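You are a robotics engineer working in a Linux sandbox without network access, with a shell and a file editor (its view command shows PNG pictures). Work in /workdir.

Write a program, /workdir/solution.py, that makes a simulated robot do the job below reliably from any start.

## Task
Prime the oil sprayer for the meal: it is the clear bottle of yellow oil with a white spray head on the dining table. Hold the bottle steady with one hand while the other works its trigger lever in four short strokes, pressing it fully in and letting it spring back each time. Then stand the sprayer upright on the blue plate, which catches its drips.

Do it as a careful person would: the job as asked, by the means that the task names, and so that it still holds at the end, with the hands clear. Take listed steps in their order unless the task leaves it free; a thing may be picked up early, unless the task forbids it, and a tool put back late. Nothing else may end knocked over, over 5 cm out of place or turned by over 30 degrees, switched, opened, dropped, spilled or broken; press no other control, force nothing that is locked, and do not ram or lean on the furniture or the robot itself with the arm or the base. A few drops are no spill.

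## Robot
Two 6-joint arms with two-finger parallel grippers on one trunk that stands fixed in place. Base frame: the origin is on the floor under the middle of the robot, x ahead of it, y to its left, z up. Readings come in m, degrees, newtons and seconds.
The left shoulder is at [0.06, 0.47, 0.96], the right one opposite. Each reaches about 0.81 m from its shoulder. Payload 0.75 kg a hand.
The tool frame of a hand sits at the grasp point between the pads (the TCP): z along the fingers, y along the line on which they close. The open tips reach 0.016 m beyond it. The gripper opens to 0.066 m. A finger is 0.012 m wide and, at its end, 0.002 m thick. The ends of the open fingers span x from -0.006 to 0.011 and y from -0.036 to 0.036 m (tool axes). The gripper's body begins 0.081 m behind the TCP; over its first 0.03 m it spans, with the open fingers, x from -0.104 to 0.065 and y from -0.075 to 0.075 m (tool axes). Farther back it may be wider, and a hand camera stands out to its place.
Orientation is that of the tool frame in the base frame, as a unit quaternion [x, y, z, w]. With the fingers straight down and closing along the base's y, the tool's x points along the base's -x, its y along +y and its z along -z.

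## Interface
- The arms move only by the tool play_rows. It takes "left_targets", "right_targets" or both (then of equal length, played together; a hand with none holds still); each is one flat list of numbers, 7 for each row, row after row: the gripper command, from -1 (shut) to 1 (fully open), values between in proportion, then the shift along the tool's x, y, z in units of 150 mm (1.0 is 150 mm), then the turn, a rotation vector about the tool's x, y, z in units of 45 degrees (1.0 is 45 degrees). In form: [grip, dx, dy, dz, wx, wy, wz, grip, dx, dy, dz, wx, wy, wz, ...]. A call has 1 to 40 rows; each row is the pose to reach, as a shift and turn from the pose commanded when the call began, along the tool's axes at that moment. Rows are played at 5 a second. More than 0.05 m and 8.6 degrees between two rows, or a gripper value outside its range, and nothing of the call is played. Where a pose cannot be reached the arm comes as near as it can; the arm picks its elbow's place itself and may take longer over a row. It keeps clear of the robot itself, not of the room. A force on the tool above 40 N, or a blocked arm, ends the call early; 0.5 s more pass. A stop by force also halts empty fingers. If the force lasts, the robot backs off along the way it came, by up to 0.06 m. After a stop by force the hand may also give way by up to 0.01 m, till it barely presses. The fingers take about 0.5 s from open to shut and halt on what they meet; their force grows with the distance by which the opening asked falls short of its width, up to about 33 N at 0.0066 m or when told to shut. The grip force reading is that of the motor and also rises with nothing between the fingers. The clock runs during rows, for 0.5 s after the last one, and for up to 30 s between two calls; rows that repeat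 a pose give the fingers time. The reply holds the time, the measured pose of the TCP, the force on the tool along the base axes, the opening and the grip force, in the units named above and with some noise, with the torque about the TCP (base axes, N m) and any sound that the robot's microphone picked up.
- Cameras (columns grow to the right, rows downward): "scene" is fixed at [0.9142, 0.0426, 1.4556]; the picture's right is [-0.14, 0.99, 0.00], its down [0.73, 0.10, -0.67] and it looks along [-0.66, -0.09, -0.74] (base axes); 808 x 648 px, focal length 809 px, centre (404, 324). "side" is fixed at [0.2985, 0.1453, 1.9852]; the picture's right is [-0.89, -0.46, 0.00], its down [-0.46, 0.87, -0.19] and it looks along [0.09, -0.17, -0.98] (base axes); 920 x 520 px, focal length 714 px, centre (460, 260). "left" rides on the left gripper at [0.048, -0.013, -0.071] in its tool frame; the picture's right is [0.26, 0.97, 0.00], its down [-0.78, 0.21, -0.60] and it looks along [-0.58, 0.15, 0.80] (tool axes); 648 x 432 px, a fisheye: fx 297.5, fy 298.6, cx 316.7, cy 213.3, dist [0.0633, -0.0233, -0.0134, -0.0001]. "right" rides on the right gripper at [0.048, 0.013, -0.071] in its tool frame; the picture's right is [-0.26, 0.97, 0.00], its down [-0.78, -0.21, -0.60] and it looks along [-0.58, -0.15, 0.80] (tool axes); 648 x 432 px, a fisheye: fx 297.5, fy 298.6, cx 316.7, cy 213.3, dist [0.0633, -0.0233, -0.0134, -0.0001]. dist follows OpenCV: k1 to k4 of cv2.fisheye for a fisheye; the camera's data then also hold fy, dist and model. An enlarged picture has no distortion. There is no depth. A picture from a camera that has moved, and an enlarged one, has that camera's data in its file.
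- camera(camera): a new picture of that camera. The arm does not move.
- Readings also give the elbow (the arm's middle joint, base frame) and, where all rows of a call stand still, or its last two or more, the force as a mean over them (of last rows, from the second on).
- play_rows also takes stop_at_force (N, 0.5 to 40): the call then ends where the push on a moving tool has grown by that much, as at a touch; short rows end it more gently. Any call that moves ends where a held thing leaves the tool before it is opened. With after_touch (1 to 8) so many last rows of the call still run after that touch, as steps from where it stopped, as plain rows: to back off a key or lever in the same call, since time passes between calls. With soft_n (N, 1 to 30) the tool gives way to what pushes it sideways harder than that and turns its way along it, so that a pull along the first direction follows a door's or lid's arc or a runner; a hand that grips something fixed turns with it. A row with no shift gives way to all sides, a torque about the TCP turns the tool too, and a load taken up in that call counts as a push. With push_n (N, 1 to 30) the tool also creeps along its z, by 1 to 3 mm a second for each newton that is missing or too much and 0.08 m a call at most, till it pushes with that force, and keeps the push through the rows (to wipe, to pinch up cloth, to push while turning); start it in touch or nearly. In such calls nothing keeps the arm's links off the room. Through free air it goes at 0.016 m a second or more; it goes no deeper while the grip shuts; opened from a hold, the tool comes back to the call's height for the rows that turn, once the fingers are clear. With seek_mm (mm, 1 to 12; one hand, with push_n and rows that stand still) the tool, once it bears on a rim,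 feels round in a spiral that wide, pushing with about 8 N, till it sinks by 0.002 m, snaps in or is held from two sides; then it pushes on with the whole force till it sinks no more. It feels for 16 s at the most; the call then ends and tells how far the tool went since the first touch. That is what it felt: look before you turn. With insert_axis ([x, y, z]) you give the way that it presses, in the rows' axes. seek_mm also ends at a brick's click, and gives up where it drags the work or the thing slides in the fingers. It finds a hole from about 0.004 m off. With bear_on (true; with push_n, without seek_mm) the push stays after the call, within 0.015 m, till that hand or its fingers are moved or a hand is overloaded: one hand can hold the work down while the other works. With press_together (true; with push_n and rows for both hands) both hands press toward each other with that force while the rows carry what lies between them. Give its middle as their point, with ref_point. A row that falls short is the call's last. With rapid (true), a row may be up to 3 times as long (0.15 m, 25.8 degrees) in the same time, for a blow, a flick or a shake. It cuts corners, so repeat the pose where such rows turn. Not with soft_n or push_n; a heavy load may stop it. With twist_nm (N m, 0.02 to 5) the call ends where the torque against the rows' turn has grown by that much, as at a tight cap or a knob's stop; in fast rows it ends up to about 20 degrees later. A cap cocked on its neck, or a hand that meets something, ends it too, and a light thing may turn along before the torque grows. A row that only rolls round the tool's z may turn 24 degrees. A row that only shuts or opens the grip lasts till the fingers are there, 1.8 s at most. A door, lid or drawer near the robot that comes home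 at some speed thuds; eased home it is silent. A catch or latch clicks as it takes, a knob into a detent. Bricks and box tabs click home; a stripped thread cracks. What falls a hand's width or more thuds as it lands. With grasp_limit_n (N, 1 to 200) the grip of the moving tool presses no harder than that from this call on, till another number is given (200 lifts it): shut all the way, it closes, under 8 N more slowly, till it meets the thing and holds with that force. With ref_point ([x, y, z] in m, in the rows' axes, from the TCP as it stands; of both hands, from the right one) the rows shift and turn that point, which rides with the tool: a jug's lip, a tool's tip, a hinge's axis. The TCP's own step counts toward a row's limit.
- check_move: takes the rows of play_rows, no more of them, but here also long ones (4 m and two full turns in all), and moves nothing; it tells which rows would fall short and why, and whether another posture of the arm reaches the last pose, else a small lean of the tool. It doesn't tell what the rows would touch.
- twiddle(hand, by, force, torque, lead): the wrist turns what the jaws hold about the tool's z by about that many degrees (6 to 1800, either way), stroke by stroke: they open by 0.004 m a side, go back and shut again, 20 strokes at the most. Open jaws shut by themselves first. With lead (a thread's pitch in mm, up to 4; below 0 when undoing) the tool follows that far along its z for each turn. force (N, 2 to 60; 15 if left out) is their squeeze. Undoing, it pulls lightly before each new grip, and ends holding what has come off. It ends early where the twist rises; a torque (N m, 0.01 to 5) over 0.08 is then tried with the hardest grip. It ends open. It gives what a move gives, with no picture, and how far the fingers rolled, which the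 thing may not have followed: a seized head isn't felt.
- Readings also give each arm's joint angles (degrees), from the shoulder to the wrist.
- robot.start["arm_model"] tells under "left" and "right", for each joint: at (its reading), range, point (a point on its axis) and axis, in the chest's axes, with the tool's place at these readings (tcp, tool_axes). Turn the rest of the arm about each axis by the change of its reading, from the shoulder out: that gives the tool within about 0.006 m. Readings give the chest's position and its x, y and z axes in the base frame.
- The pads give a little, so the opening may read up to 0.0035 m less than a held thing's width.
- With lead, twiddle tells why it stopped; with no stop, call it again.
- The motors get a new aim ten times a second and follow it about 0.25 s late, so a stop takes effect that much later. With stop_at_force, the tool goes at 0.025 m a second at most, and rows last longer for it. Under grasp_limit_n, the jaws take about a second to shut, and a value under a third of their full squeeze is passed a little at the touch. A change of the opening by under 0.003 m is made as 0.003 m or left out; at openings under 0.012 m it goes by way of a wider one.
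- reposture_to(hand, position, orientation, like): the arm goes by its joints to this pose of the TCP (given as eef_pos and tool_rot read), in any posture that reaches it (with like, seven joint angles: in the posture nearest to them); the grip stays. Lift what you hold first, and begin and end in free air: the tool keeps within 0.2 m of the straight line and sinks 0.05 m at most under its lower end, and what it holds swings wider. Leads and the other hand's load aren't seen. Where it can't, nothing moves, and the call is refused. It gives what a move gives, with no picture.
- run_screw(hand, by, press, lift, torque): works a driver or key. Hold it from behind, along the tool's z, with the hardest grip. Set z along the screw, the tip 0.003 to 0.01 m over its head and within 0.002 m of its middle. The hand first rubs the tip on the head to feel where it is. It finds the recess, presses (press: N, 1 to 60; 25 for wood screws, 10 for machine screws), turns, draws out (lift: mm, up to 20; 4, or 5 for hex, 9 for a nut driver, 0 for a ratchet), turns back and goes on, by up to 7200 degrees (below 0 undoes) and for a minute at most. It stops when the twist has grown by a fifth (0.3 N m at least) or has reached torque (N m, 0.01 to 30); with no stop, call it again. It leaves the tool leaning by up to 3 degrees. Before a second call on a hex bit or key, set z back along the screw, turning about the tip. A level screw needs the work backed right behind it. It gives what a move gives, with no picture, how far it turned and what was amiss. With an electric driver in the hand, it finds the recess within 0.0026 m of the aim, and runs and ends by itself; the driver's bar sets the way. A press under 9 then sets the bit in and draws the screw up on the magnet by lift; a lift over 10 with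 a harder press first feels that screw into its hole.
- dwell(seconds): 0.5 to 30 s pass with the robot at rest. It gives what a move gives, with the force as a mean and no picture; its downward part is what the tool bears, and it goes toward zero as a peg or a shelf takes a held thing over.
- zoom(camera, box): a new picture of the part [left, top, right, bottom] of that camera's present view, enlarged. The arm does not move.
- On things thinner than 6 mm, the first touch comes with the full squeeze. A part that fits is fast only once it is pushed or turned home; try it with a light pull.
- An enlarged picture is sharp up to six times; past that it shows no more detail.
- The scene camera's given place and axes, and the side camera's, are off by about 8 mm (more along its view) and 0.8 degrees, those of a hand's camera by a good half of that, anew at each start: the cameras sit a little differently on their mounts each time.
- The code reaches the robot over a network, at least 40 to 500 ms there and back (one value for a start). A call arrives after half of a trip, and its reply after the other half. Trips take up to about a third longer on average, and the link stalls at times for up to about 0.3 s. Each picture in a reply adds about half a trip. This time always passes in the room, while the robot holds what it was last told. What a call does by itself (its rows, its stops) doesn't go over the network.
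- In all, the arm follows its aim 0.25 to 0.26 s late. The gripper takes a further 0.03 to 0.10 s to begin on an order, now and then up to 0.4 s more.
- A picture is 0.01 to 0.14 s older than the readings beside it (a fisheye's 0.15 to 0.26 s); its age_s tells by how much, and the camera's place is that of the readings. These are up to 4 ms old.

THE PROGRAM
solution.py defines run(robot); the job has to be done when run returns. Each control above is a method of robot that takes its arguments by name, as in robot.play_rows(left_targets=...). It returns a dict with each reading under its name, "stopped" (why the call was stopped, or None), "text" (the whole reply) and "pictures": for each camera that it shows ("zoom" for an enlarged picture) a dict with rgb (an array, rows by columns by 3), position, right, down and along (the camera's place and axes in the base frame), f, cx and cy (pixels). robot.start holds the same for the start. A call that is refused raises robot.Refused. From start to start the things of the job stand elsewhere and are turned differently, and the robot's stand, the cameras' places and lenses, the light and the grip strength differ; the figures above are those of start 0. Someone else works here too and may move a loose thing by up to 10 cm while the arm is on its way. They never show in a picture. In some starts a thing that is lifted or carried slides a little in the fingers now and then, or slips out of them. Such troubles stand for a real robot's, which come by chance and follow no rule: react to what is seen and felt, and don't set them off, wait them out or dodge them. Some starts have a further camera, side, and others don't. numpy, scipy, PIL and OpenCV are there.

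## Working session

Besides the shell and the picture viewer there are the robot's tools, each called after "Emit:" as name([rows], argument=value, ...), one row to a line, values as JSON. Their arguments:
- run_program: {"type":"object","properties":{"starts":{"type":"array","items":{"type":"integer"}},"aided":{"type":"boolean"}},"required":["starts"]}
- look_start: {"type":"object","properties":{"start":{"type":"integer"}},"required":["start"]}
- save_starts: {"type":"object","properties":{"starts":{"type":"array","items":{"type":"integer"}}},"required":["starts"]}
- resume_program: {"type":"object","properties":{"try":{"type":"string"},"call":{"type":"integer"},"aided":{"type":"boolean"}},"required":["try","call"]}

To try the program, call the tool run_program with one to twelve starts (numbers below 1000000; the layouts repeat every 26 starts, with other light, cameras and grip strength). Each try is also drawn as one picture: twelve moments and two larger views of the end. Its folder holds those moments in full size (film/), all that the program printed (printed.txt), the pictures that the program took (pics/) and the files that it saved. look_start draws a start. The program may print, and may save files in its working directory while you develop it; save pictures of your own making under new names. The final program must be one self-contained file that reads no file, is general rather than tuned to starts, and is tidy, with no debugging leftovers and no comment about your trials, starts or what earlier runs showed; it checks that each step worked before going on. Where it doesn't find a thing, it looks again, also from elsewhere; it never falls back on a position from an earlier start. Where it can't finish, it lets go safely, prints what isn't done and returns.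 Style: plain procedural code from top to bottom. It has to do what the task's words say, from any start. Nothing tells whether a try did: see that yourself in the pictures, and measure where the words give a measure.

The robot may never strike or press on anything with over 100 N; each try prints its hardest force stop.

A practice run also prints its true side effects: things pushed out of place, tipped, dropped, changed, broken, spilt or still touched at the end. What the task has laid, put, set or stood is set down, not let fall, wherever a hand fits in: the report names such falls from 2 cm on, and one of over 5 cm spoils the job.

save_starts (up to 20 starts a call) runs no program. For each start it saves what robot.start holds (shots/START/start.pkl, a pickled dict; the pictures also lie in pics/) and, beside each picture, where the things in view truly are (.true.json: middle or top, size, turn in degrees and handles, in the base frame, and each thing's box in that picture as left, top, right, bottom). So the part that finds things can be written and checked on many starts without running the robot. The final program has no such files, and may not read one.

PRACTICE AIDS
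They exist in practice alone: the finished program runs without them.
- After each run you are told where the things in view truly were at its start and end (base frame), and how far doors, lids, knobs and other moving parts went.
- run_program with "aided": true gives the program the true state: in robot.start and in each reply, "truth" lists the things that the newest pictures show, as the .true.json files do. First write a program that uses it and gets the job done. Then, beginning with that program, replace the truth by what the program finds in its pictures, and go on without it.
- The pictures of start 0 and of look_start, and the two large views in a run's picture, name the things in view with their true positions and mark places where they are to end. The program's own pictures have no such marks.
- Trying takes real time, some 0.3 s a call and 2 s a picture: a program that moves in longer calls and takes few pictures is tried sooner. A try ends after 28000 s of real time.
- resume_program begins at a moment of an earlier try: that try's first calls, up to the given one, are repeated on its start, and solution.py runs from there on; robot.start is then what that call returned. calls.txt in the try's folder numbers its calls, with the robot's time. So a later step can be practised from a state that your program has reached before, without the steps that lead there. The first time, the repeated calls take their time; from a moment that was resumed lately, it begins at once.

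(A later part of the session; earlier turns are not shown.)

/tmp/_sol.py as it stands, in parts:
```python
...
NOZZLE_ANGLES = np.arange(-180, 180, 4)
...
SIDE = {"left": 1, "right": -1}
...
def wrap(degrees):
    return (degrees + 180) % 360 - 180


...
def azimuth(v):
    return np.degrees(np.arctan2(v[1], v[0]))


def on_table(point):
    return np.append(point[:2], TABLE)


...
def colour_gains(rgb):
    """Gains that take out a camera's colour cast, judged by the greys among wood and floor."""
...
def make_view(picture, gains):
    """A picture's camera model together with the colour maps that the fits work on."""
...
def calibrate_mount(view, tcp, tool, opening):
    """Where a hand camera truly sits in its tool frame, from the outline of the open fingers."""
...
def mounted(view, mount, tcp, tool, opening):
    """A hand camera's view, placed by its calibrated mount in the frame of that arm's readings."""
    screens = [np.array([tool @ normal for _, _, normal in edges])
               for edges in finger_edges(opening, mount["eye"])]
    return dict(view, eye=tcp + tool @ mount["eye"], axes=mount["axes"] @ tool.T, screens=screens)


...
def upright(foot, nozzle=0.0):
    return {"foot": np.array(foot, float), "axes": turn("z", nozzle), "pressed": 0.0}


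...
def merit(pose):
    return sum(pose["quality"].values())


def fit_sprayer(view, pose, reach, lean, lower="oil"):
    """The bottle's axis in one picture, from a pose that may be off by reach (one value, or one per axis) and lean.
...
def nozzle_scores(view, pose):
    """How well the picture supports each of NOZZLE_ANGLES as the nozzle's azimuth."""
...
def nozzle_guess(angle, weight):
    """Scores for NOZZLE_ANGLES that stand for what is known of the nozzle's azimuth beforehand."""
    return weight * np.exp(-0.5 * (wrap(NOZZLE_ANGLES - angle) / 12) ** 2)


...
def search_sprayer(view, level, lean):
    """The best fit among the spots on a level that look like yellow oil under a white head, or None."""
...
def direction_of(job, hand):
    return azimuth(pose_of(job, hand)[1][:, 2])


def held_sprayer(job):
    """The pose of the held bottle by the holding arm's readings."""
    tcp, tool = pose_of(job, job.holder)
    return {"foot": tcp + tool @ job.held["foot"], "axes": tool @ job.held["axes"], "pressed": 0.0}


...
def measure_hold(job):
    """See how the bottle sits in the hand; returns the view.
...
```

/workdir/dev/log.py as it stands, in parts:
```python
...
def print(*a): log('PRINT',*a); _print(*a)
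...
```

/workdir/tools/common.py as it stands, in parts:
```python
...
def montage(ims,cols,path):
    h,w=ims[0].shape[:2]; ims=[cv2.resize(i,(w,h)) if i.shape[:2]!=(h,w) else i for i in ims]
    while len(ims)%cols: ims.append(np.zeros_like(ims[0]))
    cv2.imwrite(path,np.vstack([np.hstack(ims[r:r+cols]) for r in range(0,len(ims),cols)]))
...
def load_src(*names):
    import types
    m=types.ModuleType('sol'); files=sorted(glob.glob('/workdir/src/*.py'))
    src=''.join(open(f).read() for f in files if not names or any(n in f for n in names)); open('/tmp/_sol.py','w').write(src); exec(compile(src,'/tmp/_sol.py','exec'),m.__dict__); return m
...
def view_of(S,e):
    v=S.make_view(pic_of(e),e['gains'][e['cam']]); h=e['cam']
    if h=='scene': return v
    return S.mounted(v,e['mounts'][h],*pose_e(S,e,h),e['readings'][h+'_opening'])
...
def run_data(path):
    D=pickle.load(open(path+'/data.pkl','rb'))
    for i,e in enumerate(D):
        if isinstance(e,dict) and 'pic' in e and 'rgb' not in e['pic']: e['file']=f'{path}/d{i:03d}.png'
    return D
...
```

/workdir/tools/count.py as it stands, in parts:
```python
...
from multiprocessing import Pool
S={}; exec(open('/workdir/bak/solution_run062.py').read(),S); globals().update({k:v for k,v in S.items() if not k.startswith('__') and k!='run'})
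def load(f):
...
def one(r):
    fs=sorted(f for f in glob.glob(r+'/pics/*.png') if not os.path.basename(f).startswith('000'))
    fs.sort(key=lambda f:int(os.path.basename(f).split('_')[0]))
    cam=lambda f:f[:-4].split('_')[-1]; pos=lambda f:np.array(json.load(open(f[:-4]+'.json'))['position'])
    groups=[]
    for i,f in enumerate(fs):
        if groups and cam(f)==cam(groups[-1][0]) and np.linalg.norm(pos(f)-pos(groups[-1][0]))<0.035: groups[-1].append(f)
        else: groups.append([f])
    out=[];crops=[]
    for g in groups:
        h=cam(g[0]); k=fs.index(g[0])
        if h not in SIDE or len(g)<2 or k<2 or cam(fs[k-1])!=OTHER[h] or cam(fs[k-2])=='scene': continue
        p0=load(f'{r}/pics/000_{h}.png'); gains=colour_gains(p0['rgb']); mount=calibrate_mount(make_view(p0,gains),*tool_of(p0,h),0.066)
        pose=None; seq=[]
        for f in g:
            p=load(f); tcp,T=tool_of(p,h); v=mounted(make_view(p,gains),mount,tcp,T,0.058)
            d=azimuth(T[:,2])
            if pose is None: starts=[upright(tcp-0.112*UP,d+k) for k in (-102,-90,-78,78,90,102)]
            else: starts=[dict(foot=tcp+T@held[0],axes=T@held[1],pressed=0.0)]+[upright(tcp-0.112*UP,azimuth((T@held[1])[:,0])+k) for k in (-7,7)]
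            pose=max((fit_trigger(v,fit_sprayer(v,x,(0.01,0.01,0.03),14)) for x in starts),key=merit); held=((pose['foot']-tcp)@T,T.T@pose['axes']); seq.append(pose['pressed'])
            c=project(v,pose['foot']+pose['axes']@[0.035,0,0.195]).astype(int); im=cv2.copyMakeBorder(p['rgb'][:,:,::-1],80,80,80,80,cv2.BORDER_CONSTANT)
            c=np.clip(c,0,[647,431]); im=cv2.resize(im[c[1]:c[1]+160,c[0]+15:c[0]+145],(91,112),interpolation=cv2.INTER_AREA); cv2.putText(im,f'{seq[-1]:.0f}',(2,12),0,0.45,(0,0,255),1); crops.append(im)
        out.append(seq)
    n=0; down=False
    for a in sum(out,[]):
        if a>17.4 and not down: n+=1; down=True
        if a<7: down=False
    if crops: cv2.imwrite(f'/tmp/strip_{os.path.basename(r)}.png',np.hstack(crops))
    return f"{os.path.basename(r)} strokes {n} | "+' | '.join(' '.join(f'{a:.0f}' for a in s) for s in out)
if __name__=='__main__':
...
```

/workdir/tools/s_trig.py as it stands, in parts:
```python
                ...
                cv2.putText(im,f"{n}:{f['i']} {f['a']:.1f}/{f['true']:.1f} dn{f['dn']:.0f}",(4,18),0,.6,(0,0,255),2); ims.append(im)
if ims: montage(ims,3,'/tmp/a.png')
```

Emit:
run_program(starts=[312,313,314,315,316,317,318,319,320,321,322,323], aided=false)

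```text
start 312: the program ran to its end; ended at 179 s after 112 calls; force stops 0; side effects: none; picture: runs/070_start312/film.png
truly, at the start (base frame, m): oil sprayer middle [0.487, -0.123, 0.87], turned -35.0 degrees; oil sprayer trigger middle [0.456, -0.101, 0.943], turned to -0.0 degrees (shut 0.0, open 20.0); side plate middle [0.51, 0.07, 0.761], turned 90.0 degrees
truly, at the end (base frame, m): oil sprayer middle [0.516, 0.059, 0.875], turned -5.0 degrees; oil sprayer trigger middle [0.479, 0.062, 0.948], turned to -0.0 degrees (shut 0.0, open 20.0); side plate middle [0.51, 0.07, 0.761], turned 90.0 degrees
truly, parts that move: oil sprayer trigger turns from 0 (shut) to 20 (open) degrees: -0 at the start, -0 to 20 on the way, -0 at the end
The sprayer is primed and stands on the blue plate.

start 313: the program ran to its end; ended at 592 s after 351 calls; force stops 0; side effects: none; picture: runs/070_start313/film.png
truly, at the start (base frame, m): oil sprayer middle [0.343, -0.22, 0.87], turned 175.0 degrees; oil sprayer trigger middle [0.38, -0.224, 0.943], turned to -0.0 degrees (shut 0.0, open 20.0); side plate middle [0.544, 0.019, 0.761], turned 130.0 degrees; mug middle [0.322, -0.418, 0.798], turned -155.0 degrees; tea jug middle [0.653, -0.378, 0.807], turned -115.0 degrees; dinner plate middle [0.481, -0.58, 0.761], turned 45.0 degrees
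truly, at the end (base frame, m): oil sprayer middle [0.533, 0.006, 0.875], turned -76.0 degrees; oil sprayer trigger middle [0.523, 0.042, 0.948], turned to -0.0 degrees (shut 0.0, open 20.0); side plate middle [0.544, 0.019, 0.761], turned 130.0 degrees; mug middle [0.322, -0.418, 0.798], turned -155.0 degrees
truly, parts that move: oil sprayer trigger turns from 0 (shut) to 20 (open) degrees: -0 at the start, -0 to 20 on the way, -0 at the end
Starting again: the trigger has not sprung back
Starting again: the trigger does not point to the side of the holding hand
The sprayer is primed and stands on the blue plate.

start 314: the program ran to its end; ended at 523 s after 259 calls; force stops 0; side effects: none; picture: runs/070_start314/film.png
truly, at the start (base frame, m): oil sprayer middle [0.59, -0.208, 0.87], turned 71.0 degrees; oil sprayer trigger middle [0.578, -0.243, 0.943], turned to -0.0 degrees (shut 0.0, open 20.0); side plate middle [0.509, 0.045, 0.761], turned -89.0 degrees; mug middle [0.624, -0.367, 0.798], turned -110.0 degrees
truly, at the end (base frame, m): oil sprayer middle [0.507, 0.036, 0.875], turned 1.0 degrees; oil sprayer trigger middle [0.469, 0.035, 0.948], turned to -0.0 degrees (shut 0.0, open 20.0); side plate middle [0.509, 0.045, 0.761], turned -89.0 degrees
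truly, parts that move: oil sprayer trigger turns from 0 (shut) to 20 (open) degrees: -0 at the start, -0 to 20 on the way, -0 at the end
Starting again: the bottle has slid in the fingers
The sprayer is primed and stands on the blue plate.

start 315: the program ran to its end; ended at 198 s after 123 calls; force stops 0; side effects: none; picture: runs/070_start315/film.png
truly, at the start (base frame, m): oil sprayer middle [0.635, -0.182, 0.87], turned -91.0 degrees; oil sprayer trigger middle [0.636, -0.145, 0.943], turned to -0.0 degrees (shut 0.0, open 20.0); side plate middle [0.494, 0.074, 0.761], turned -5.0 degrees; mug middle [0.624, -0.317, 0.798], turned -110.0 degrees
truly, at the end (base frame, m): oil sprayer middle [0.493, 0.075, 0.875], turned -22.0 degrees; oil sprayer trigger middle [0.459, 0.089, 0.948], turned to -0.0 degrees (shut 0.0, open 20.0); side plate middle [0.494, 0.074, 0.761], turned -5.0 degrees
truly, parts that move: oil sprayer trigger turns from 0 (shut) to 20 (open) degrees: -0 at the start, -0 to 20 on the way, -0 at the end
The sprayer is primed and stands on the blue plate.

start 316: the program ran to its end; ended at 189 s after 115 calls; force stops 0; side effects: none; picture: runs/070_start316/film.png
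truly, at the start (base frame, m): oil sprayer middle [0.536, -0.122, 0.87], turned -62.0 degrees; oil sprayer trigger middle [0.519, -0.089, 0.943], turned to -0.0 degrees (shut 0.0, open 20.0); side plate middle [0.51, 0.07, 0.761], turned 90.0 degrees
truly, at the end (base frame, m): oil sprayer middle [0.509, 0.067, 0.875], turned -26.0 degrees; oil sprayer trigger middle [0.476, 0.083, 0.948], turned to -0.0 degrees (shut 0.0, open 20.0); side plate middle [0.51, 0.07, 0.761], turned 90.0 degrees
truly, parts that move: oil sprayer trigger turns from 0 (shut) to 20 (open) degrees: -0 at the start, -0 to 20 on the way, -0 at the end
The sprayer is primed and stands on the blue plate.

start 317: the program ran to its end; ended at 397 s after 249 calls; force stops 0; side effects: none; picture: runs/070_start317/film.png
truly, at the start (base frame, m): oil sprayer middle [0.627, -0.172, 0.87], turned 152.0 degrees; oil sprayer trigger middle [0.66, -0.19, 0.943], turned to -0.0 degrees (shut 0.0, open 20.0); side plate middle [0.51, 0.12, 0.761], turned 90.0 degrees
truly, at the end (base frame, m): oil sprayer middle [0.523, 0.124, 0.875], turned 178.0 degrees; oil sprayer trigger middle [0.56, 0.123, 0.948], turned to -0.0 degrees (shut 0.0, open 20.0); side plate middle [0.51, 0.12, 0.761], turned 90.0 degrees
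truly, parts that move: oil sprayer trigger turns from 0 (shut) to 20 (open) degrees: -0 at the start, -0 to 20 on the way, -0 at the end
The sprayer is primed and stands on the blue plate.

start 318: the program ran to its end; ended at 196 s after 118 calls; force stops 0; side effects: none; picture: runs/070_start318/film.png
truly, at the start (base frame, m): oil sprayer middle [0.559, -0.042, 0.87], turned -9.0 degrees; oil sprayer trigger middle [0.522, -0.037, 0.943], turned to -0.0 degrees (shut 0.0, open 20.0); side plate middle [0.51, 0.12, 0.761], turned 90.0 degrees
truly, at the end (base frame, m): oil sprayer middle [0.51, 0.121, 0.875], turned -19.0 degrees; oil sprayer trigger middle [0.474, 0.134, 0.948], turned to -0.0 degrees (shut 0.0, open 20.0); side plate middle [0.51, 0.12, 0.761], turned 90.0 degrees
truly, parts that move: oil sprayer trigger turns from 0 (shut) to 20 (open) degrees: -0 at the start, -0 to 20 on the way, -0 at the end
The sprayer is primed and stands on the blue plate.

start 319: the program ran to its end; ended at 199 s after 116 calls; force stops 0; side effects: none; picture: runs/070_start319/film.png
truly, at the start (base frame, m): oil sprayer middle [0.559, -0.131, 0.87], turned 138.0 degrees; oil sprayer trigger middle [0.587, -0.156, 0.943], turned to -0.0 degrees (shut 0.0, open 20.0); side plate middle [0.51, 0.07, 0.761], turned 90.0 degrees
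truly, at the end (base frame, m): oil sprayer middle [0.514, 0.063, 0.875], turned 170.0 degrees; oil sprayer trigger middle [0.552, 0.057, 0.948], turned to -0.0 degrees (shut 0.0, open 20.0); side plate middle [0.51, 0.07, 0.761], turned 90.0 degrees
truly, parts that move: oil sprayer trigger turns from 0 (shut) to 20 (open) degrees: -0 at the start, -0 to 20 on the way, -0 at the end
The sprayer is primed and stands on the blue plate.

start 320: the program ran to its end; ended at 304 s after 183 calls; force stops 0; side effects: none; picture: runs/070_start320/film.png
truly, at the start (base frame, m): oil sprayer middle [0.604, -0.129, 0.87], turned -47.0 degrees; oil sprayer trigger middle [0.579, -0.102, 0.943], turned to -0.0 degrees (shut 0.0, open 20.0); side plate middle [0.51, 0.12, 0.761], turned 90.0 degrees
truly, at the end (base frame, m): oil sprayer middle [0.496, 0.116, 0.875], turned -5.0 degrees; oil sprayer trigger middle [0.458, 0.119, 0.948], turned to -0.0 degrees (shut 0.0, open 20.0); side plate middle [0.51, 0.12, 0.761], turned 90.0 degrees
truly, parts that move: oil sprayer trigger turns from 0 (shut) to 20 (open) degrees: -0 at the start, -0 to 20 on the way, -0 at the end
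The sprayer is primed and stands on the blue plate.

start 321: the program ran to its end; ended at 384 s after 185 calls; force stops 0; side effects: none; picture: runs/070_start321/film.png
truly, at the start (base frame, m): oil sprayer middle [0.461, -0.06, 0.87], turned 112.0 degrees; oil sprayer trigger middle [0.475, -0.095, 0.943], turned to -0.0 degrees (shut 0.0, open 20.0); side plate middle [0.47, 0.115, 0.761], turned 3.0 degrees
truly, at the end (base frame, m): oil sprayer middle [0.464, 0.11, 0.875], turned -5.0 degrees; oil sprayer trigger middle [0.426, 0.113, 0.948], turned to -0.0 degrees (shut 0.0, open 20.0); side plate middle [0.47, 0.115, 0.761], turned 3.0 degrees
truly, parts that move: oil sprayer trigger turns from 0 (shut) to 20 (open) degrees: -0 at the start, -0 to 20 on the way, -0 at the end
The sprayer is primed and stands on the blue plate.

start 322: the program ran to its end; ended at 289 s after 152 calls; force stops 0; side effects: none; picture: runs/070_start322/film.png
truly, at the start (base frame, m): oil sprayer middle [0.545, -0.191, 0.87], turned -142.0 degrees; oil sprayer trigger middle [0.575, -0.167, 0.943], turned to -0.0 degrees (shut 0.0, open 20.0); side plate middle [0.483, -0.018, 0.761], turned -91.0 degrees; mug middle [0.624, -0.367, 0.798], turned -110.0 degrees
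truly, at the end (base frame, m): oil sprayer middle [0.48, -0.016, 0.875], turned 1.0 degrees; oil sprayer trigger middle [0.443, -0.016, 0.948], turned to -0.0 degrees (shut 0.0, open 20.0); side plate middle [0.483, -0.018, 0.761], turned -91.0 degrees
truly, parts that move: oil sprayer trigger turns from 0 (shut) to 20 (open) degrees: -0 at the start, -0 to 20 on the way, -0 at the end
Starting again: the bottle has slid in the fingers
The sprayer is primed and stands on the blue plate.

start 323: the program ran to its end; ended at 321 s after 174 calls; force stops 0; side effects: none; picture: runs/070_start323/film.png
truly, at the start (base frame, m): oil sprayer middle [0.536, -0.176, 0.87], turned -169.0 degrees; oil sprayer trigger middle [0.573, -0.169, 0.943], turned to -0.0 degrees (shut 0.0, open 20.0); side plate middle [0.478, 0.054, 0.761], turned -90.0 degrees
truly, at the end (base frame, m): oil sprayer middle [0.484, 0.054, 0.875], turned 177.0 degrees; oil sprayer trigger middle [0.521, 0.052, 0.948], turned to -0.0 degrees (shut 0.0, open 20.0); side plate middle [0.478, 0.054, 0.761], turned -90.0 degrees
truly, parts that move: oil sprayer trigger turns from 0 (shut) to 20 (open) degrees: -0 at the start, -0 to 20 on the way, -0 at the end
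The sprayer is primed and stands on the blue plate.
```

```bash
cd /workdir && rm -f /tmp/strip_*; OMP_NUM_THREADS=1 timeout 570 python3 tools/count.py runs/070_*
```

```text
070_start312 strokes 4 | -3 16 20 -3 20 1 20 0 20 -0 -4 -2
070_start313 strokes 6 | 22 22 10 23 20 23 | 23 7 19 8 -1 8 9 -2 | -0 14 16 19 20 -0 20 0 20 1 20 1 -4
070_start314 strokes 4 | 0 17 18 20 -0 20 0 20 0 -0 -2 | 2 14 17 19 20 1 2 1
070_start315 strokes 4 | -0 12 16 19 20 1 20 1 21 1 20 0 0
070_start316 strokes 4 | -1 11 13 18 21 2 21 2 21 2 21 2 -1
070_start317 strokes 5 | 21 23 22 | 1 15 18 20 20 0 20 0 21 0 20 1 1 | -1 2 1 -0
070_start318 strokes 4 | -1 13 14 19 21 -2 21 2 21 2 21 1 -3
070_start319 strokes 4 | -0 13 14 17 19 20 1 18 -0 19 1 19 0 1 -2 -3
070_start320 strokes 4 | 1 1 2 | 1 16 17 20 20 1 20 2 20 2 20 2 3 | 2 1 1 1
070_start321 strokes 4 | -2 20 20 -3 18 20 3 22 6 20 2 2
070_start322 strokes 4 | 1 13 14 21 1 20 1 20 -2 20 1 -3 2 | -2 0 -1 1
070_start323 strokes 4 | 1 14 16 20 19 2 20 1 19 1 20 2 -2 -2
```

View /workdir/runs/070_start313/film.png

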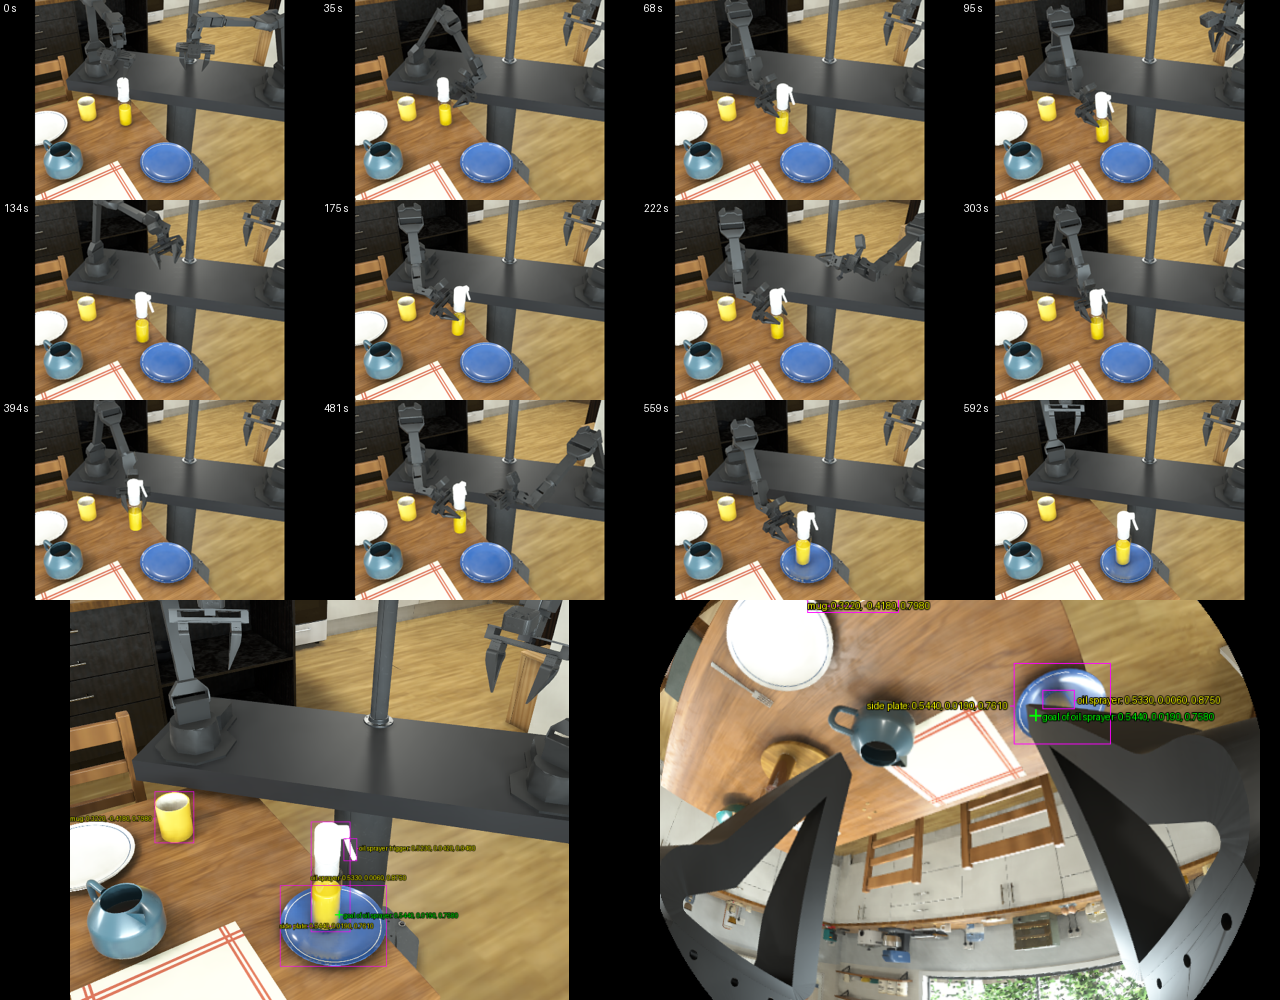

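```bash
cd /workdir && python3 - <<'EOF'
import cv2,glob,numpy as np
ims=[]
for f in sorted(glob.glob('/tmp/strip_070*')):
    s=cv2.imread(f)
    for k in range(0,s.shape[1],91*20):
        r=s[:,k:k+91*20]; r=cv2.copyMakeBorder(r,0,2,50,91*20-r.shape[1],cv2.BORDER_CONSTANT); cv2.putText(r,f[-7:-4],(2,60),0,.7,(255,255,255),2); ims.append(r)
cv2.imwrite('/tmp/a.png',np.vstack(ims))
EOF
ls runs/070_start313/pics/*.png | xargs -n1 basename | tr '\n' ' '
```

```text
000_left.png 000_right.png 000_scene.png 000_side.png 003_right.png 004_left.png 008_right.png 009_left.png 010_scene.png 014_scene.png 015_right.png 018_right.png 020_right.png 023_right.png 025_right.png 028_right.png 030_right.png 031_right.png 034_right.png 037_right.png 040_right.png 042_right.png 045_right.png 047_scene.png 048_left.png 049_right.png 052_right.png 053_scene.png 054_left.png 056_left.png 057_right.png 064_right.png 067_right.png 070_right.png 072_right.png 075_right.png 077_right.png 080_right.png 082_right.png 088_right.png 089_left.png 092_right.png 093_left.png 094_scene.png 098_scene.png 099_right.png 101_right.png 104_right.png 106_right.png 108_right.png 111_right.png 113_right.png 114_right.png 116_right.png 119_right.png 121_right.png 124_right.png 125_scene.png 126_left.png 129_left.png 133_left.png 136_right.png 142_right.png 148_right.png 151_right.png 154_right.png 156_right.png 158_right.png 160_right.png 163_right.png 165_right.png 167_right.png 169_right.png 174_right.png 175_left.png 178_right.png 179_left.png 180_scene.png 187_scene.png 188_right.png 190_right.png 192_right.png 194_right.png 197_right.png 199_right.png 200_right.png 203_right.png 206_right.png 209_right.png 211_right.png 213_right.png 215_right.png 217_right.png 219_right.png 222_right.png 224_right.png 226_right.png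 228_right.png 230_right.png 232_right.png 235_right.png 237_right.png 239_right.png 243_right.png 244_left.png 248_right.png 249_left.png 250_scene.png 253_scene.png 254_right.png 256_right.png 258_right.png 260_right.png 262_right.png 264_right.png 265_right.png 268_right.png 270_right.png 272_right.png 274_right.png 275_scene.png 276_left.png 279_left.png 281_left.png 284_right.png 290_right.png 292_right.png 294_right.png 296_right.png 298_right.png 301_right.png 304_right.png 308_right.png 310_right.png 314_right.png 316_right.png 322_right.png 324_right.png 326_right.png 328_right.png 330_right.png 332_scene.png 333_left.png 334_right.png 340_right.png 343_right.png 345_right.png 347_right.png 350_right.png 352_right.png 354_right.png 356_right.png 358_right.png 360_right.png 362_right.png 364_right.png 366_right.png 368_right.png 371_right.png 373_right.png 375_right.png 377_right.png 379_right.png 381_right.png 385_right.png 386_left.png 390_right.png 391_left.png 392_scene.png 
```

View /tmp/a.png

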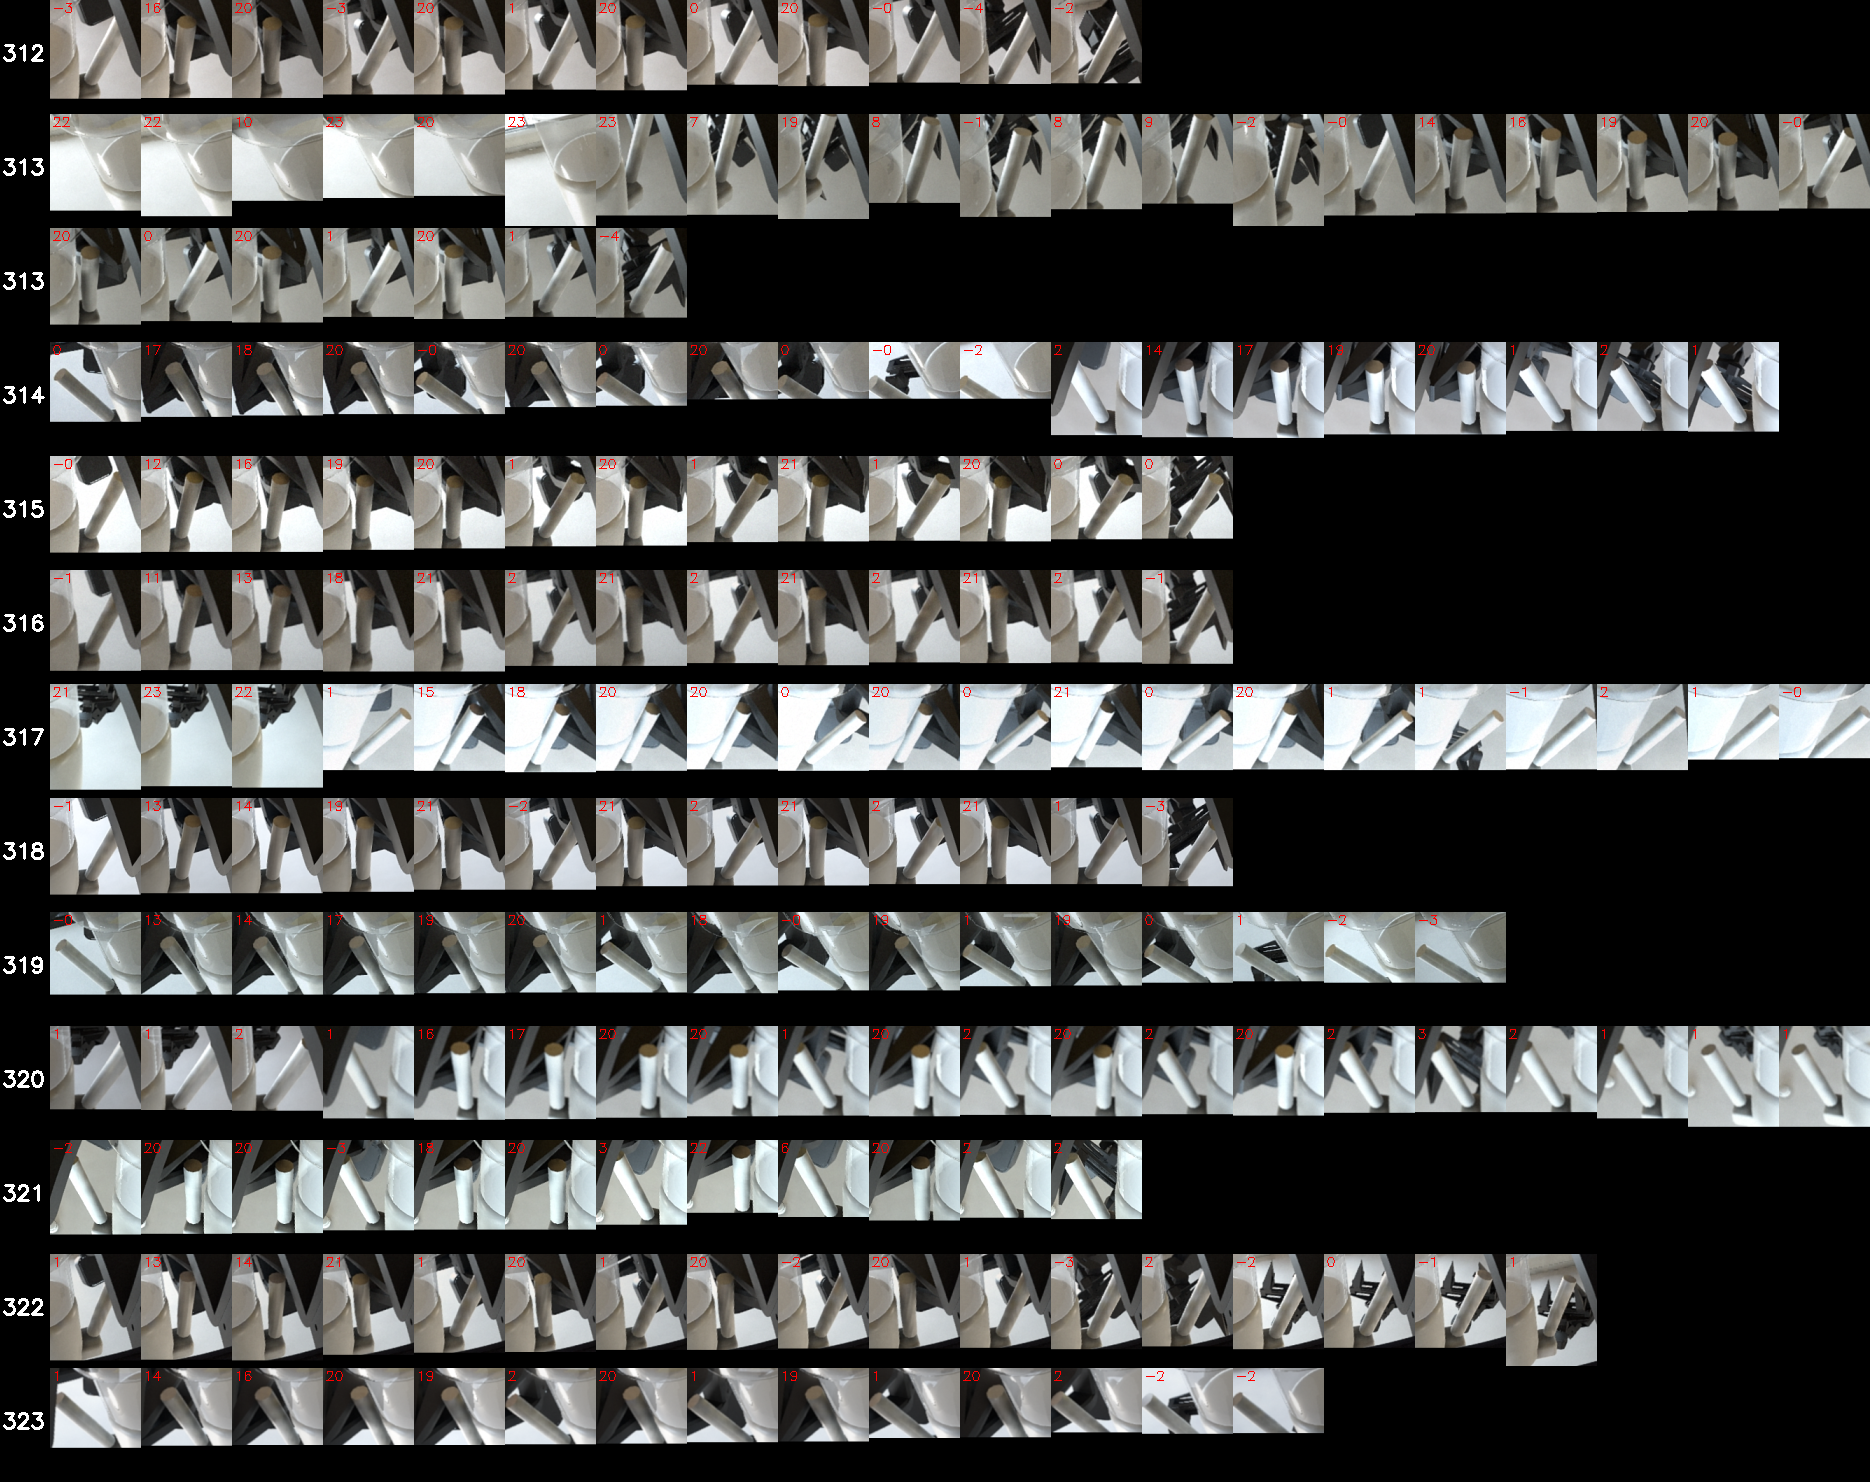

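```bash
cd /workdir && sed -i 's#bak/solution_run062.py#bak/solution_run070.py#' tools/count.py && sed -i "s/f'{a:.0f}' for a in s/f'{a:.1f}' for a in s/" tools/count.py && OMP_NUM_THREADS=1 python3 tools/count.py runs/070_start319 runs/070_start323 && python3 - <<'EOF'
import sys; sys.path.insert(0,'tools')
from common import *
P='runs/070_start313/pics/'
ims=[]
for n in ('094_scene','101_right','104_right','111_right','133_left','136_right'):
    im=cv2.resize(cv2.imread(P+n+'.png'),(648,432)); cv2.putText(im,n,(5,20),0,.7,(0,0,255),2); ims.append(im)
montage(ims,3,'/tmp/a.png')
EOF
```

```text
070_start319 strokes 4 | -0.1 13.9 14.9 18.5 19.9 19.9 1.5 19.4 0.5 19.8 0.9 19.7 0.8 0.3 -0.9 -0.9
070_start323 strokes 4 | 0.5 14.3 16.4 19.8 19.7 1.7 19.8 1.1 19.7 1.1 19.7 1.4 -0.1 -1.1
```

View /tmp/a.png

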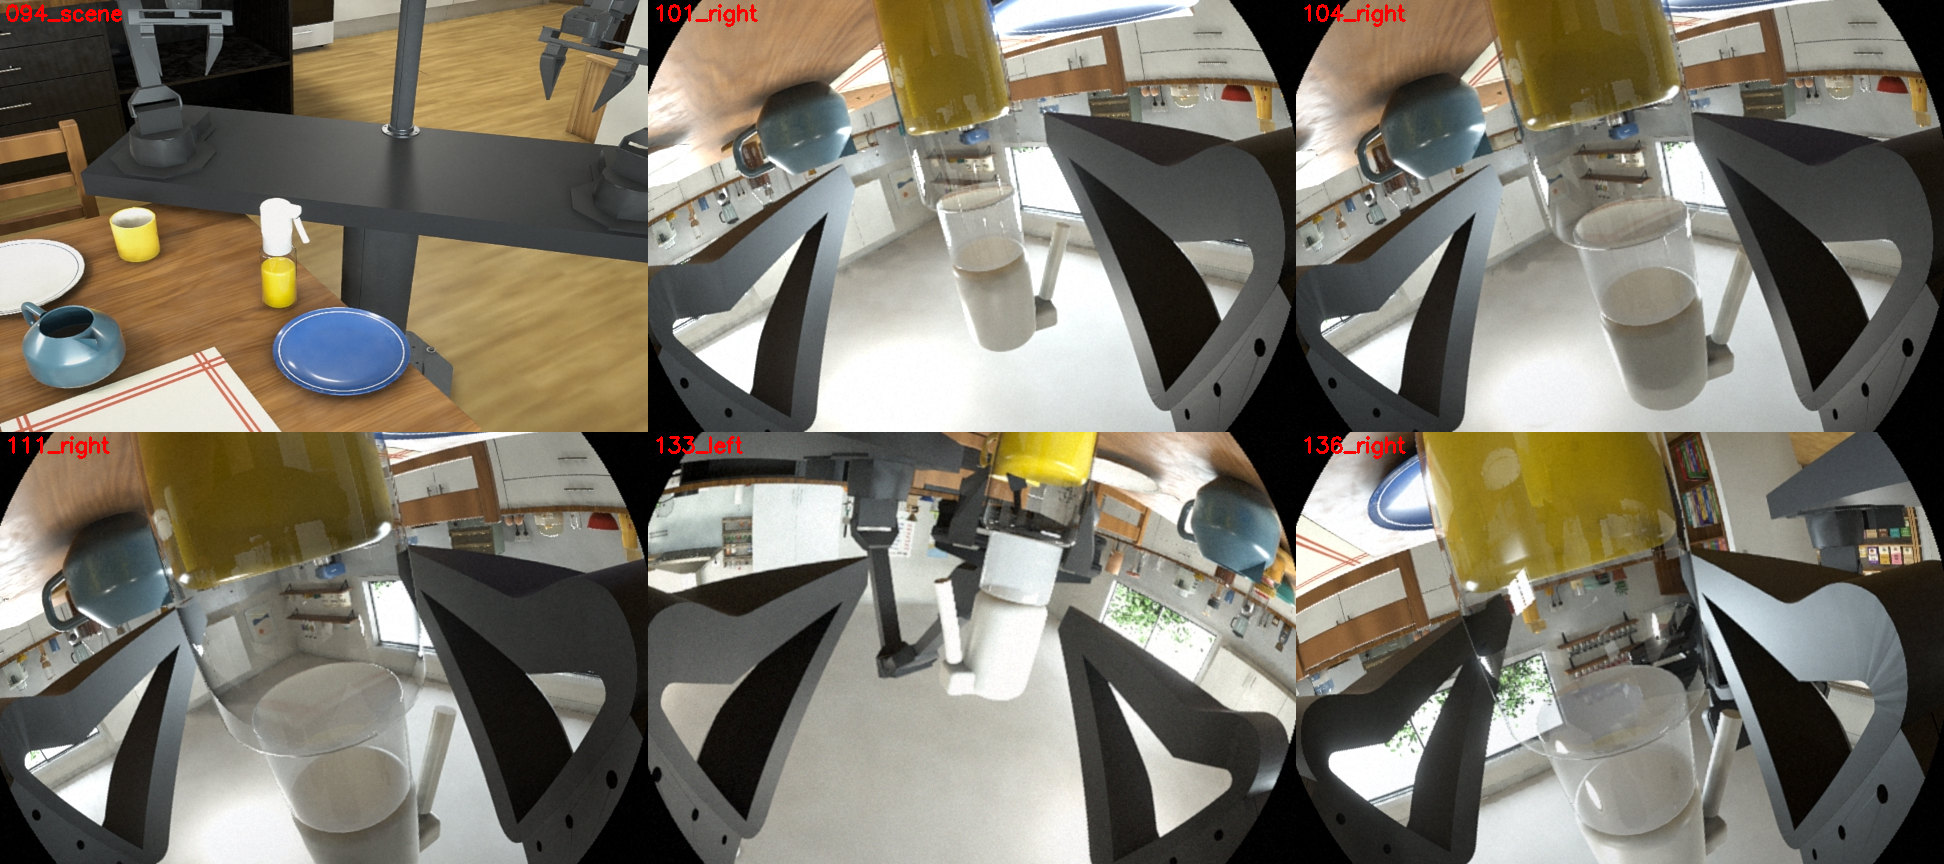

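```bash
cd /workdir && cat > tools/r_noz.py <<'EOF'
# nozzle scores in the pictures of an unlogged try: r_noz.py run survey:a,b,c grasp:a,b,c ...
import sys; sys.path.insert(0,'/workdir/tools')
import json,glob,numpy as np,cv2
from common import load_src
S=load_src(); r='/workdir/runs/'+sys.argv[1]
def load(f):
    p=json.load(open(f[:-4]+'.json')); p['rgb']=cv2.imread(f)[:,:,::-1].copy(); return p
def tool_of(p,h):
    s=S.SIDE[h]; A=np.array([[.26*s,.97,0],[-.78,.21*s,-.6],[-.58,.15*s,.8]]); u,_,v=np.linalg.svd(A); A=u@v
    T=np.array([p['right'],p['down'],p['along']]).T@A; u,_,v=np.linalg.svd(T); T=u@v
    return np.array(p['position'])-T@[.048,-.013*s,-.071],T
P0={c:load(f'{r}/pics/000_{c}.png') for c in('left','right','scene')}; G={c:S.colour_gains(p['rgb']) for c,p in P0.items()}
M={h:S.calibrate_mount(S.make_view(P0[h],G[h]),*tool_of(P0[h],h),.066) for h in S.SIDE}
def peaks(s):
    k=[i for i in range(len(s)) if s[i]>=s[i-1] and s[i]>s[(i+1)%len(s)]]; k.sort(key=lambda i:-s[i])
    return ' '.join(f'{S.NOZZLE_ANGLES[i]}:{s[i]:.1f}' for i in k[:4])
fit=None
for a in sys.argv[2:]:
    kind,ns=a.split(':'); total=0; print(kind)
    for j,n in enumerate(ns.split(',')):
        f=glob.glob(f'{r}/pics/{int(n):03d}_*.png')[0]; c=f[:-4].split('_')[-1]; p=load(f); v=S.make_view(p,G[c])
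        if c!='scene': v=S.mounted(v,M[c],*tool_of(p,c),.066)
        if kind=='survey': got=S.search_sprayer(v,S.TABLE,2+5*(c!='scene'))
        else:
            so=(.14,.08,.033,0,0,0)[j]; got=S.fit_sprayer(v,fit if j else S.upright(S.on_table(fit['foot'])),0.008+2.6*so**2,4+20*so)
        if not got: print(' ',n,c,None); continue
        fit=got; s=S.nozzle_scores(v,fit); total=total+s; print(' ',n,c,fit['foot'].round(3),round(S.merit(fit),2),'|',peaks(s),'| dir',round(S.azimuth(tool_of(p,c)[1][:,2])) if c!='scene' else '')
    print('  total',peaks(total))
EOF
python3 tools/r_noz.py 070_start313 survey:3,4,8,9,10 grasp:15,18,20,23,25 survey:88,89,92,93,94 grasp:99,101,104,106,108 survey:174,175,178,179,180 grasp:188,190,192,194 survey:243,244,248,249,250 grasp:254,256,258,260
```

```text
survey
  3 right [ 0.295 -0.195  0.747] 2.96 | 0:6.4 28:0.7 -28:-0.6 148:-5.6 | dir 17
  4 left [ 0.326 -0.221  0.742] 3.03 | -8:10.2 92:7.4 132:4.2 -104:3.1 | dir -17
  8 right None
  9 left [ 0.327 -0.201  0.75 ] 2.91 | -24:8.0 116:6.4 -8:5.9 -16:5.6 | dir -30
  10 scene [ 0.376 -0.22   0.749] 3.38 | -4:14.4 48:3.0 -132:-0.3 172:-1.4 | dir 
  total -4:33.8 28:-14.4 40:-17.6 164:-26.6
grasp
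  15 right [ 0.312 -0.257  0.74 ] 2.91 | -12:10.6 8:3.3 72:2.8 -100:1.4 | dir -40
  18 right [ 0.314 -0.255  0.745] 2.53 | -8:2.2 -80:1.4 4:-0.4 152:-3.4 | dir -41
  20 right [ 0.32  -0.254  0.746] 2.56 | 144:1.6 -84:0.8 -12:0.0 4:-4.7 | dir -41
  23 right [ 0.32  -0.254  0.746] 2.61 | 140:1.2 -12:0.9 4:-5.0 124:-5.5 | dir -41
  25 right [ 0.32  -0.254  0.746] 2.6 | -16:0.0 140:-1.4 -96:-4.1 4:-5.7 | dir -41
  total -12:11.8 -80:1.4 4:-12.9 144:-19.2
survey
  88 right [ 0.375 -0.084  0.744] 3.08 | 84:4.1 -56:2.5 60:2.0 128:1.8 | dir 15
  89 left None
  92 right [ 0.395 -0.072  0.754] 3.16 | 80:0.0 -56:-1.9 -100:-5.2 -160:-11.8 | dir 30
  93 left [ 0.416 -0.097  0.76 ] 3.31 | 88:0.0 | dir -30
  94 scene [ 0.463 -0.115  0.75 ] 3.33 | 84:32.8 152:7.8 -4:0.6 -136:-1.6 | dir 
  total 84:36.9 -4:-1.2 40:-3.2 60:-8.1
grasp
  99 right [ 0.419 -0.157  0.739] 2.67 | 80:17.7 48:10.4 108:6.4 28:0.7 | dir -5
  101 right [ 0.429 -0.159  0.746] 2.67 | 76:27.4 132:6.3 24:1.3 -44:0.3 | dir -6
  104 right [ 0.427 -0.154  0.747] 2.61 | 76:21.6 24:0.0 -180:-3.1 112:-3.2 | dir -6
  106 right [ 0.427 -0.154  0.746] 2.53 | 76:23.3 24:0.6 176:-2.0 156:-2.1 | dir -5
  108 right [ 0.435 -0.151  0.746] 2.45 | 60:21.6 28:0.8 -56:0.0 -172:0.0 | dir -6
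  total 76:86.0 60:19.6 24:2.6 8:0.7
survey
  174 right [ 0.374 -0.107  0.714] 3.01 | 60:6.3 124:5.9 88:4.6 -20:0.9 | dir 17
  175 left None
  178 right [ 0.388 -0.091  0.731] 3.09 | 80:1.9 88:0.7 60:0.2 116:-1.7 | dir 31
  179 left [ 0.4   -0.122  0.76 ] 3.18 | 72:0.0 176:-10.2 148:-10.4 156:-10.4 | dir -30
  180 scene [ 0.449 -0.142  0.751] 3.34 | 140:31.5 -4:1.0 172:0.7 40:0.2 | dir 
  total 120:13.0 92:2.5 44:-1.9 60:-3.5
grasp
  188 right [ 0.43  -0.173  0.75 ] 2.64 | 136:23.5 -180:2.1 56:0.5 96:-1.2 | dir 31
  190 right [ 0.434 -0.178  0.756] 2.92 | 136:23.9 104:1.8 56:1.0 -172:-0.4 | dir 30
  192 right [ 0.43  -0.173  0.755] 2.73 | 136:21.9 168:4.7 60:0.0 72:-1.3 | dir 29
  194 right [ 0.43  -0.174  0.755] 2.7 | 136:24.0 168:8.4 60:0.3 -168:-1.3 | dir 30
  total 136:93.3 56:1.5 -148:-18.4 -172:-22.1
survey
  243 right [ 0.366 -0.116  0.716] 2.99 | -20:0.8 44:-0.2 32:-2.0 72:-2.2 | dir 16
  244 left None
  248 right [ 0.379 -0.101  0.732] 2.88 | 12:4.2 80:3.4 24:0.0 40:-0.3 | dir 30
  249 left [ 0.391 -0.13   0.758] 3.16 | 60:0.0 156:-12.6 144:-13.1 | dir -30
  250 scene [ 0.438 -0.15   0.75 ] 3.35 | 104:35.1 -4:1.1 172:0.5 44:-1.2 | dir 
  total 104:11.0 44:-2.0 -4:-10.6 80:-13.4
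grasp
  254 right [ 0.411 -0.19   0.746] 2.77 | 104:21.6 32:1.1 -32:0.9 -52:-1.7 | dir 15
  256 right [ 0.419 -0.191  0.754] 2.92 | 100:24.7 148:7.1 40:0.0 -28:-0.3 | dir 15
  258 right [ 0.417 -0.187  0.753] 2.7 | 100:24.8 44:0.0 136:-0.5 -164:-1.1 | dir 14
  260 right [ 0.417 -0.187  0.753] 2.64 | 100:26.1 44:0.1 -164:-0.6 140:-1.0 | dir 14
  total 100:96.5 32:1.1 -28:-0.3 140:-7.9
```

```bash
cd /workdir && cat > tools/t_renoz.py <<'EOF'
# nozzle azimuth re-read in the picture after the fingers have closed
import sys; sys.path.insert(0,'/workdir/tools')
from common import *
from multiprocessing import Pool
from types import SimpleNamespace
S=load_src()
def one(r):
    out=[]
    for i,e in enumerate(run_data(r)):
        if e['tag']!='grasp' or e['holder']!=e['cam'] or 'oil sprayer' not in e['truth']: continue
        job=SimpleNamespace(held=e['held'],holder=e['holder'],readings=e['readings']); v=view_of(S,e); S.look=lambda job,c:v
        old=S.azimuth(S.held_sprayer(job)['axes'][:,0])
        try: S.measure_hold(job)
        except S.Trouble: continue
        out.append(dict(run=r[-12:],i=i,old=old,true=S.wrap(e['truth']['oil sprayer']['yaw']+180),dir=S.direction_of(job,job.holder),scores=S.nozzle_scores(v,S.held_sprayer(job))))
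    return out
if __name__=='__main__':
    rs=[r[:-9] for r in sorted(glob.glob('/workdir/runs/0*/data.pkl')) if int(r.split('/')[-2][:3])>=52]
    with Pool(2) as p: R=sum(p.map(one,rs,1),[])
    pickle.dump(R,open('/tmp/renoz.pkl','wb'))
EOF
OMP_NUM_THREADS=1 python3 tools/t_renoz.py; python3 - <<'EOF'
import sys; sys.path.insert(0,'/workdir/tools')
from common import *
S=load_src(); R=pickle.load(open('/tmp/renoz.pkl','rb')); print(len(R))
sk=np.array([S.wrap(r['true']-r['dir']) for r in R]); side=abs(abs(sk)-90)<30
def rep(n,est):
    d=S.wrap(np.array(est)-[r['true'] for r in R])
    for nm,m in(('side',side),('other',~side)): print(n,nm,m.sum(),'sd %.1f'%d[m].std(),np.percentile(abs(d[m]),[50,90,99,100]).round(1),[(R[k]['run'][-3:],R[k]['i'],round(sk[k]),round(d[k])) for k in np.flatnonzero(m&(abs(d)>8))])
rep('old',[r['old'] for r in R])
for w in(8,12,16,24): rep(w,[S.NOZZLE_ANGLES[(r['scores']+S.nozzle_guess(r['old'],w)).argmax()] for r in R])
EOF
```

```text
374
old side 250 sd 3.0 [ 2.   5.   8.5 13. ] [('272', 181, 108, -8), ('272', 692, 111, -13), ('537', 11, -96, -9), ('563', 12, -96, -8), ('641', 11, -90, -9)]
old other 124 sd 3.6 [ 2.   6.  12.8 15. ] [('rt4', 121, 171, 13), ('225', 199, -179, -12), ('225', 535, 136, 15), ('566', 11, 170, -12)]
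8 side 250 sd 3.7 [ 3.   6.1  9.  12. ] [('281', 39, 88, 9), ('537', 11, -96, -9), ('538', 38, -91, -12), ('641', 11, -90, -9)]
8 other 124 sd 4.4 [ 2.  7. 13. 15.] [('t18', 105, -144, -10), ('rt4', 121, 171, 13), ('225', 199, -179, -12), ('225', 535, 136, 15), ('287', 16, -134, 13), ('566', 11, 170, -12)]
12 side 250 sd 3.6 [ 3.  6.  9. 12.] [('281', 39, 88, 9), ('537', 11, -96, -9), ('538', 38, -91, -12), ('641', 11, -90, -9)]
12 other 124 sd 4.2 [ 2.   7.  12.8 15. ] [('t18', 105, -144, -10), ('rt4', 121, 171, 13), ('225', 199, -179, -12), ('225', 535, 136, 15), ('566', 11, 170, -12)]
16 side 250 sd 3.5 [ 2.   6.   8.5 12. ] [('537', 11, -96, -9), ('538', 38, -91, -12), ('641', 11, -90, -9)]
16 other 124 sd 4.1 [ 2.   6.7 12.8 15. ] [('rt4', 121, 171, 13), ('225', 199, -179, -12), ('225', 535, 136, 15), ('566', 11, 170, -12)]
24 side 250 sd 3.5 [ 2.   5.1  9.  13. ] [('272', 692, 111, -13), ('537', 11, -96, -9), ('538', 38, -91, -12), ('641', 11, -90, -9)]
24 other 124 sd 3.9 [ 2.   6.  12.8 15. ] [('rt4', 121, 171, 13), ('225', 199, -179, -12), ('225', 535, 136, 15), ('566', 11, 170, -12)]
```

```bash
cd /workdir && cmp solution.py bak/solution_run070.py && echo same && python3 - <<'EOF'
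import sys; sys.path.insert(0,'tools')
from common import *
ims=[]
for r in sorted(glob.glob('runs/070_*')):
    im=cv2.imread(r+'/film.png')[600:,70:570].copy(); cv2.putText(im,r[-3:],(5,25),0,.9,(0,0,255),2); ims.append(cv2.resize(im,(400,320)))
montage(ims,4,'/tmp/a.png')
EOF
```

```text
same
```

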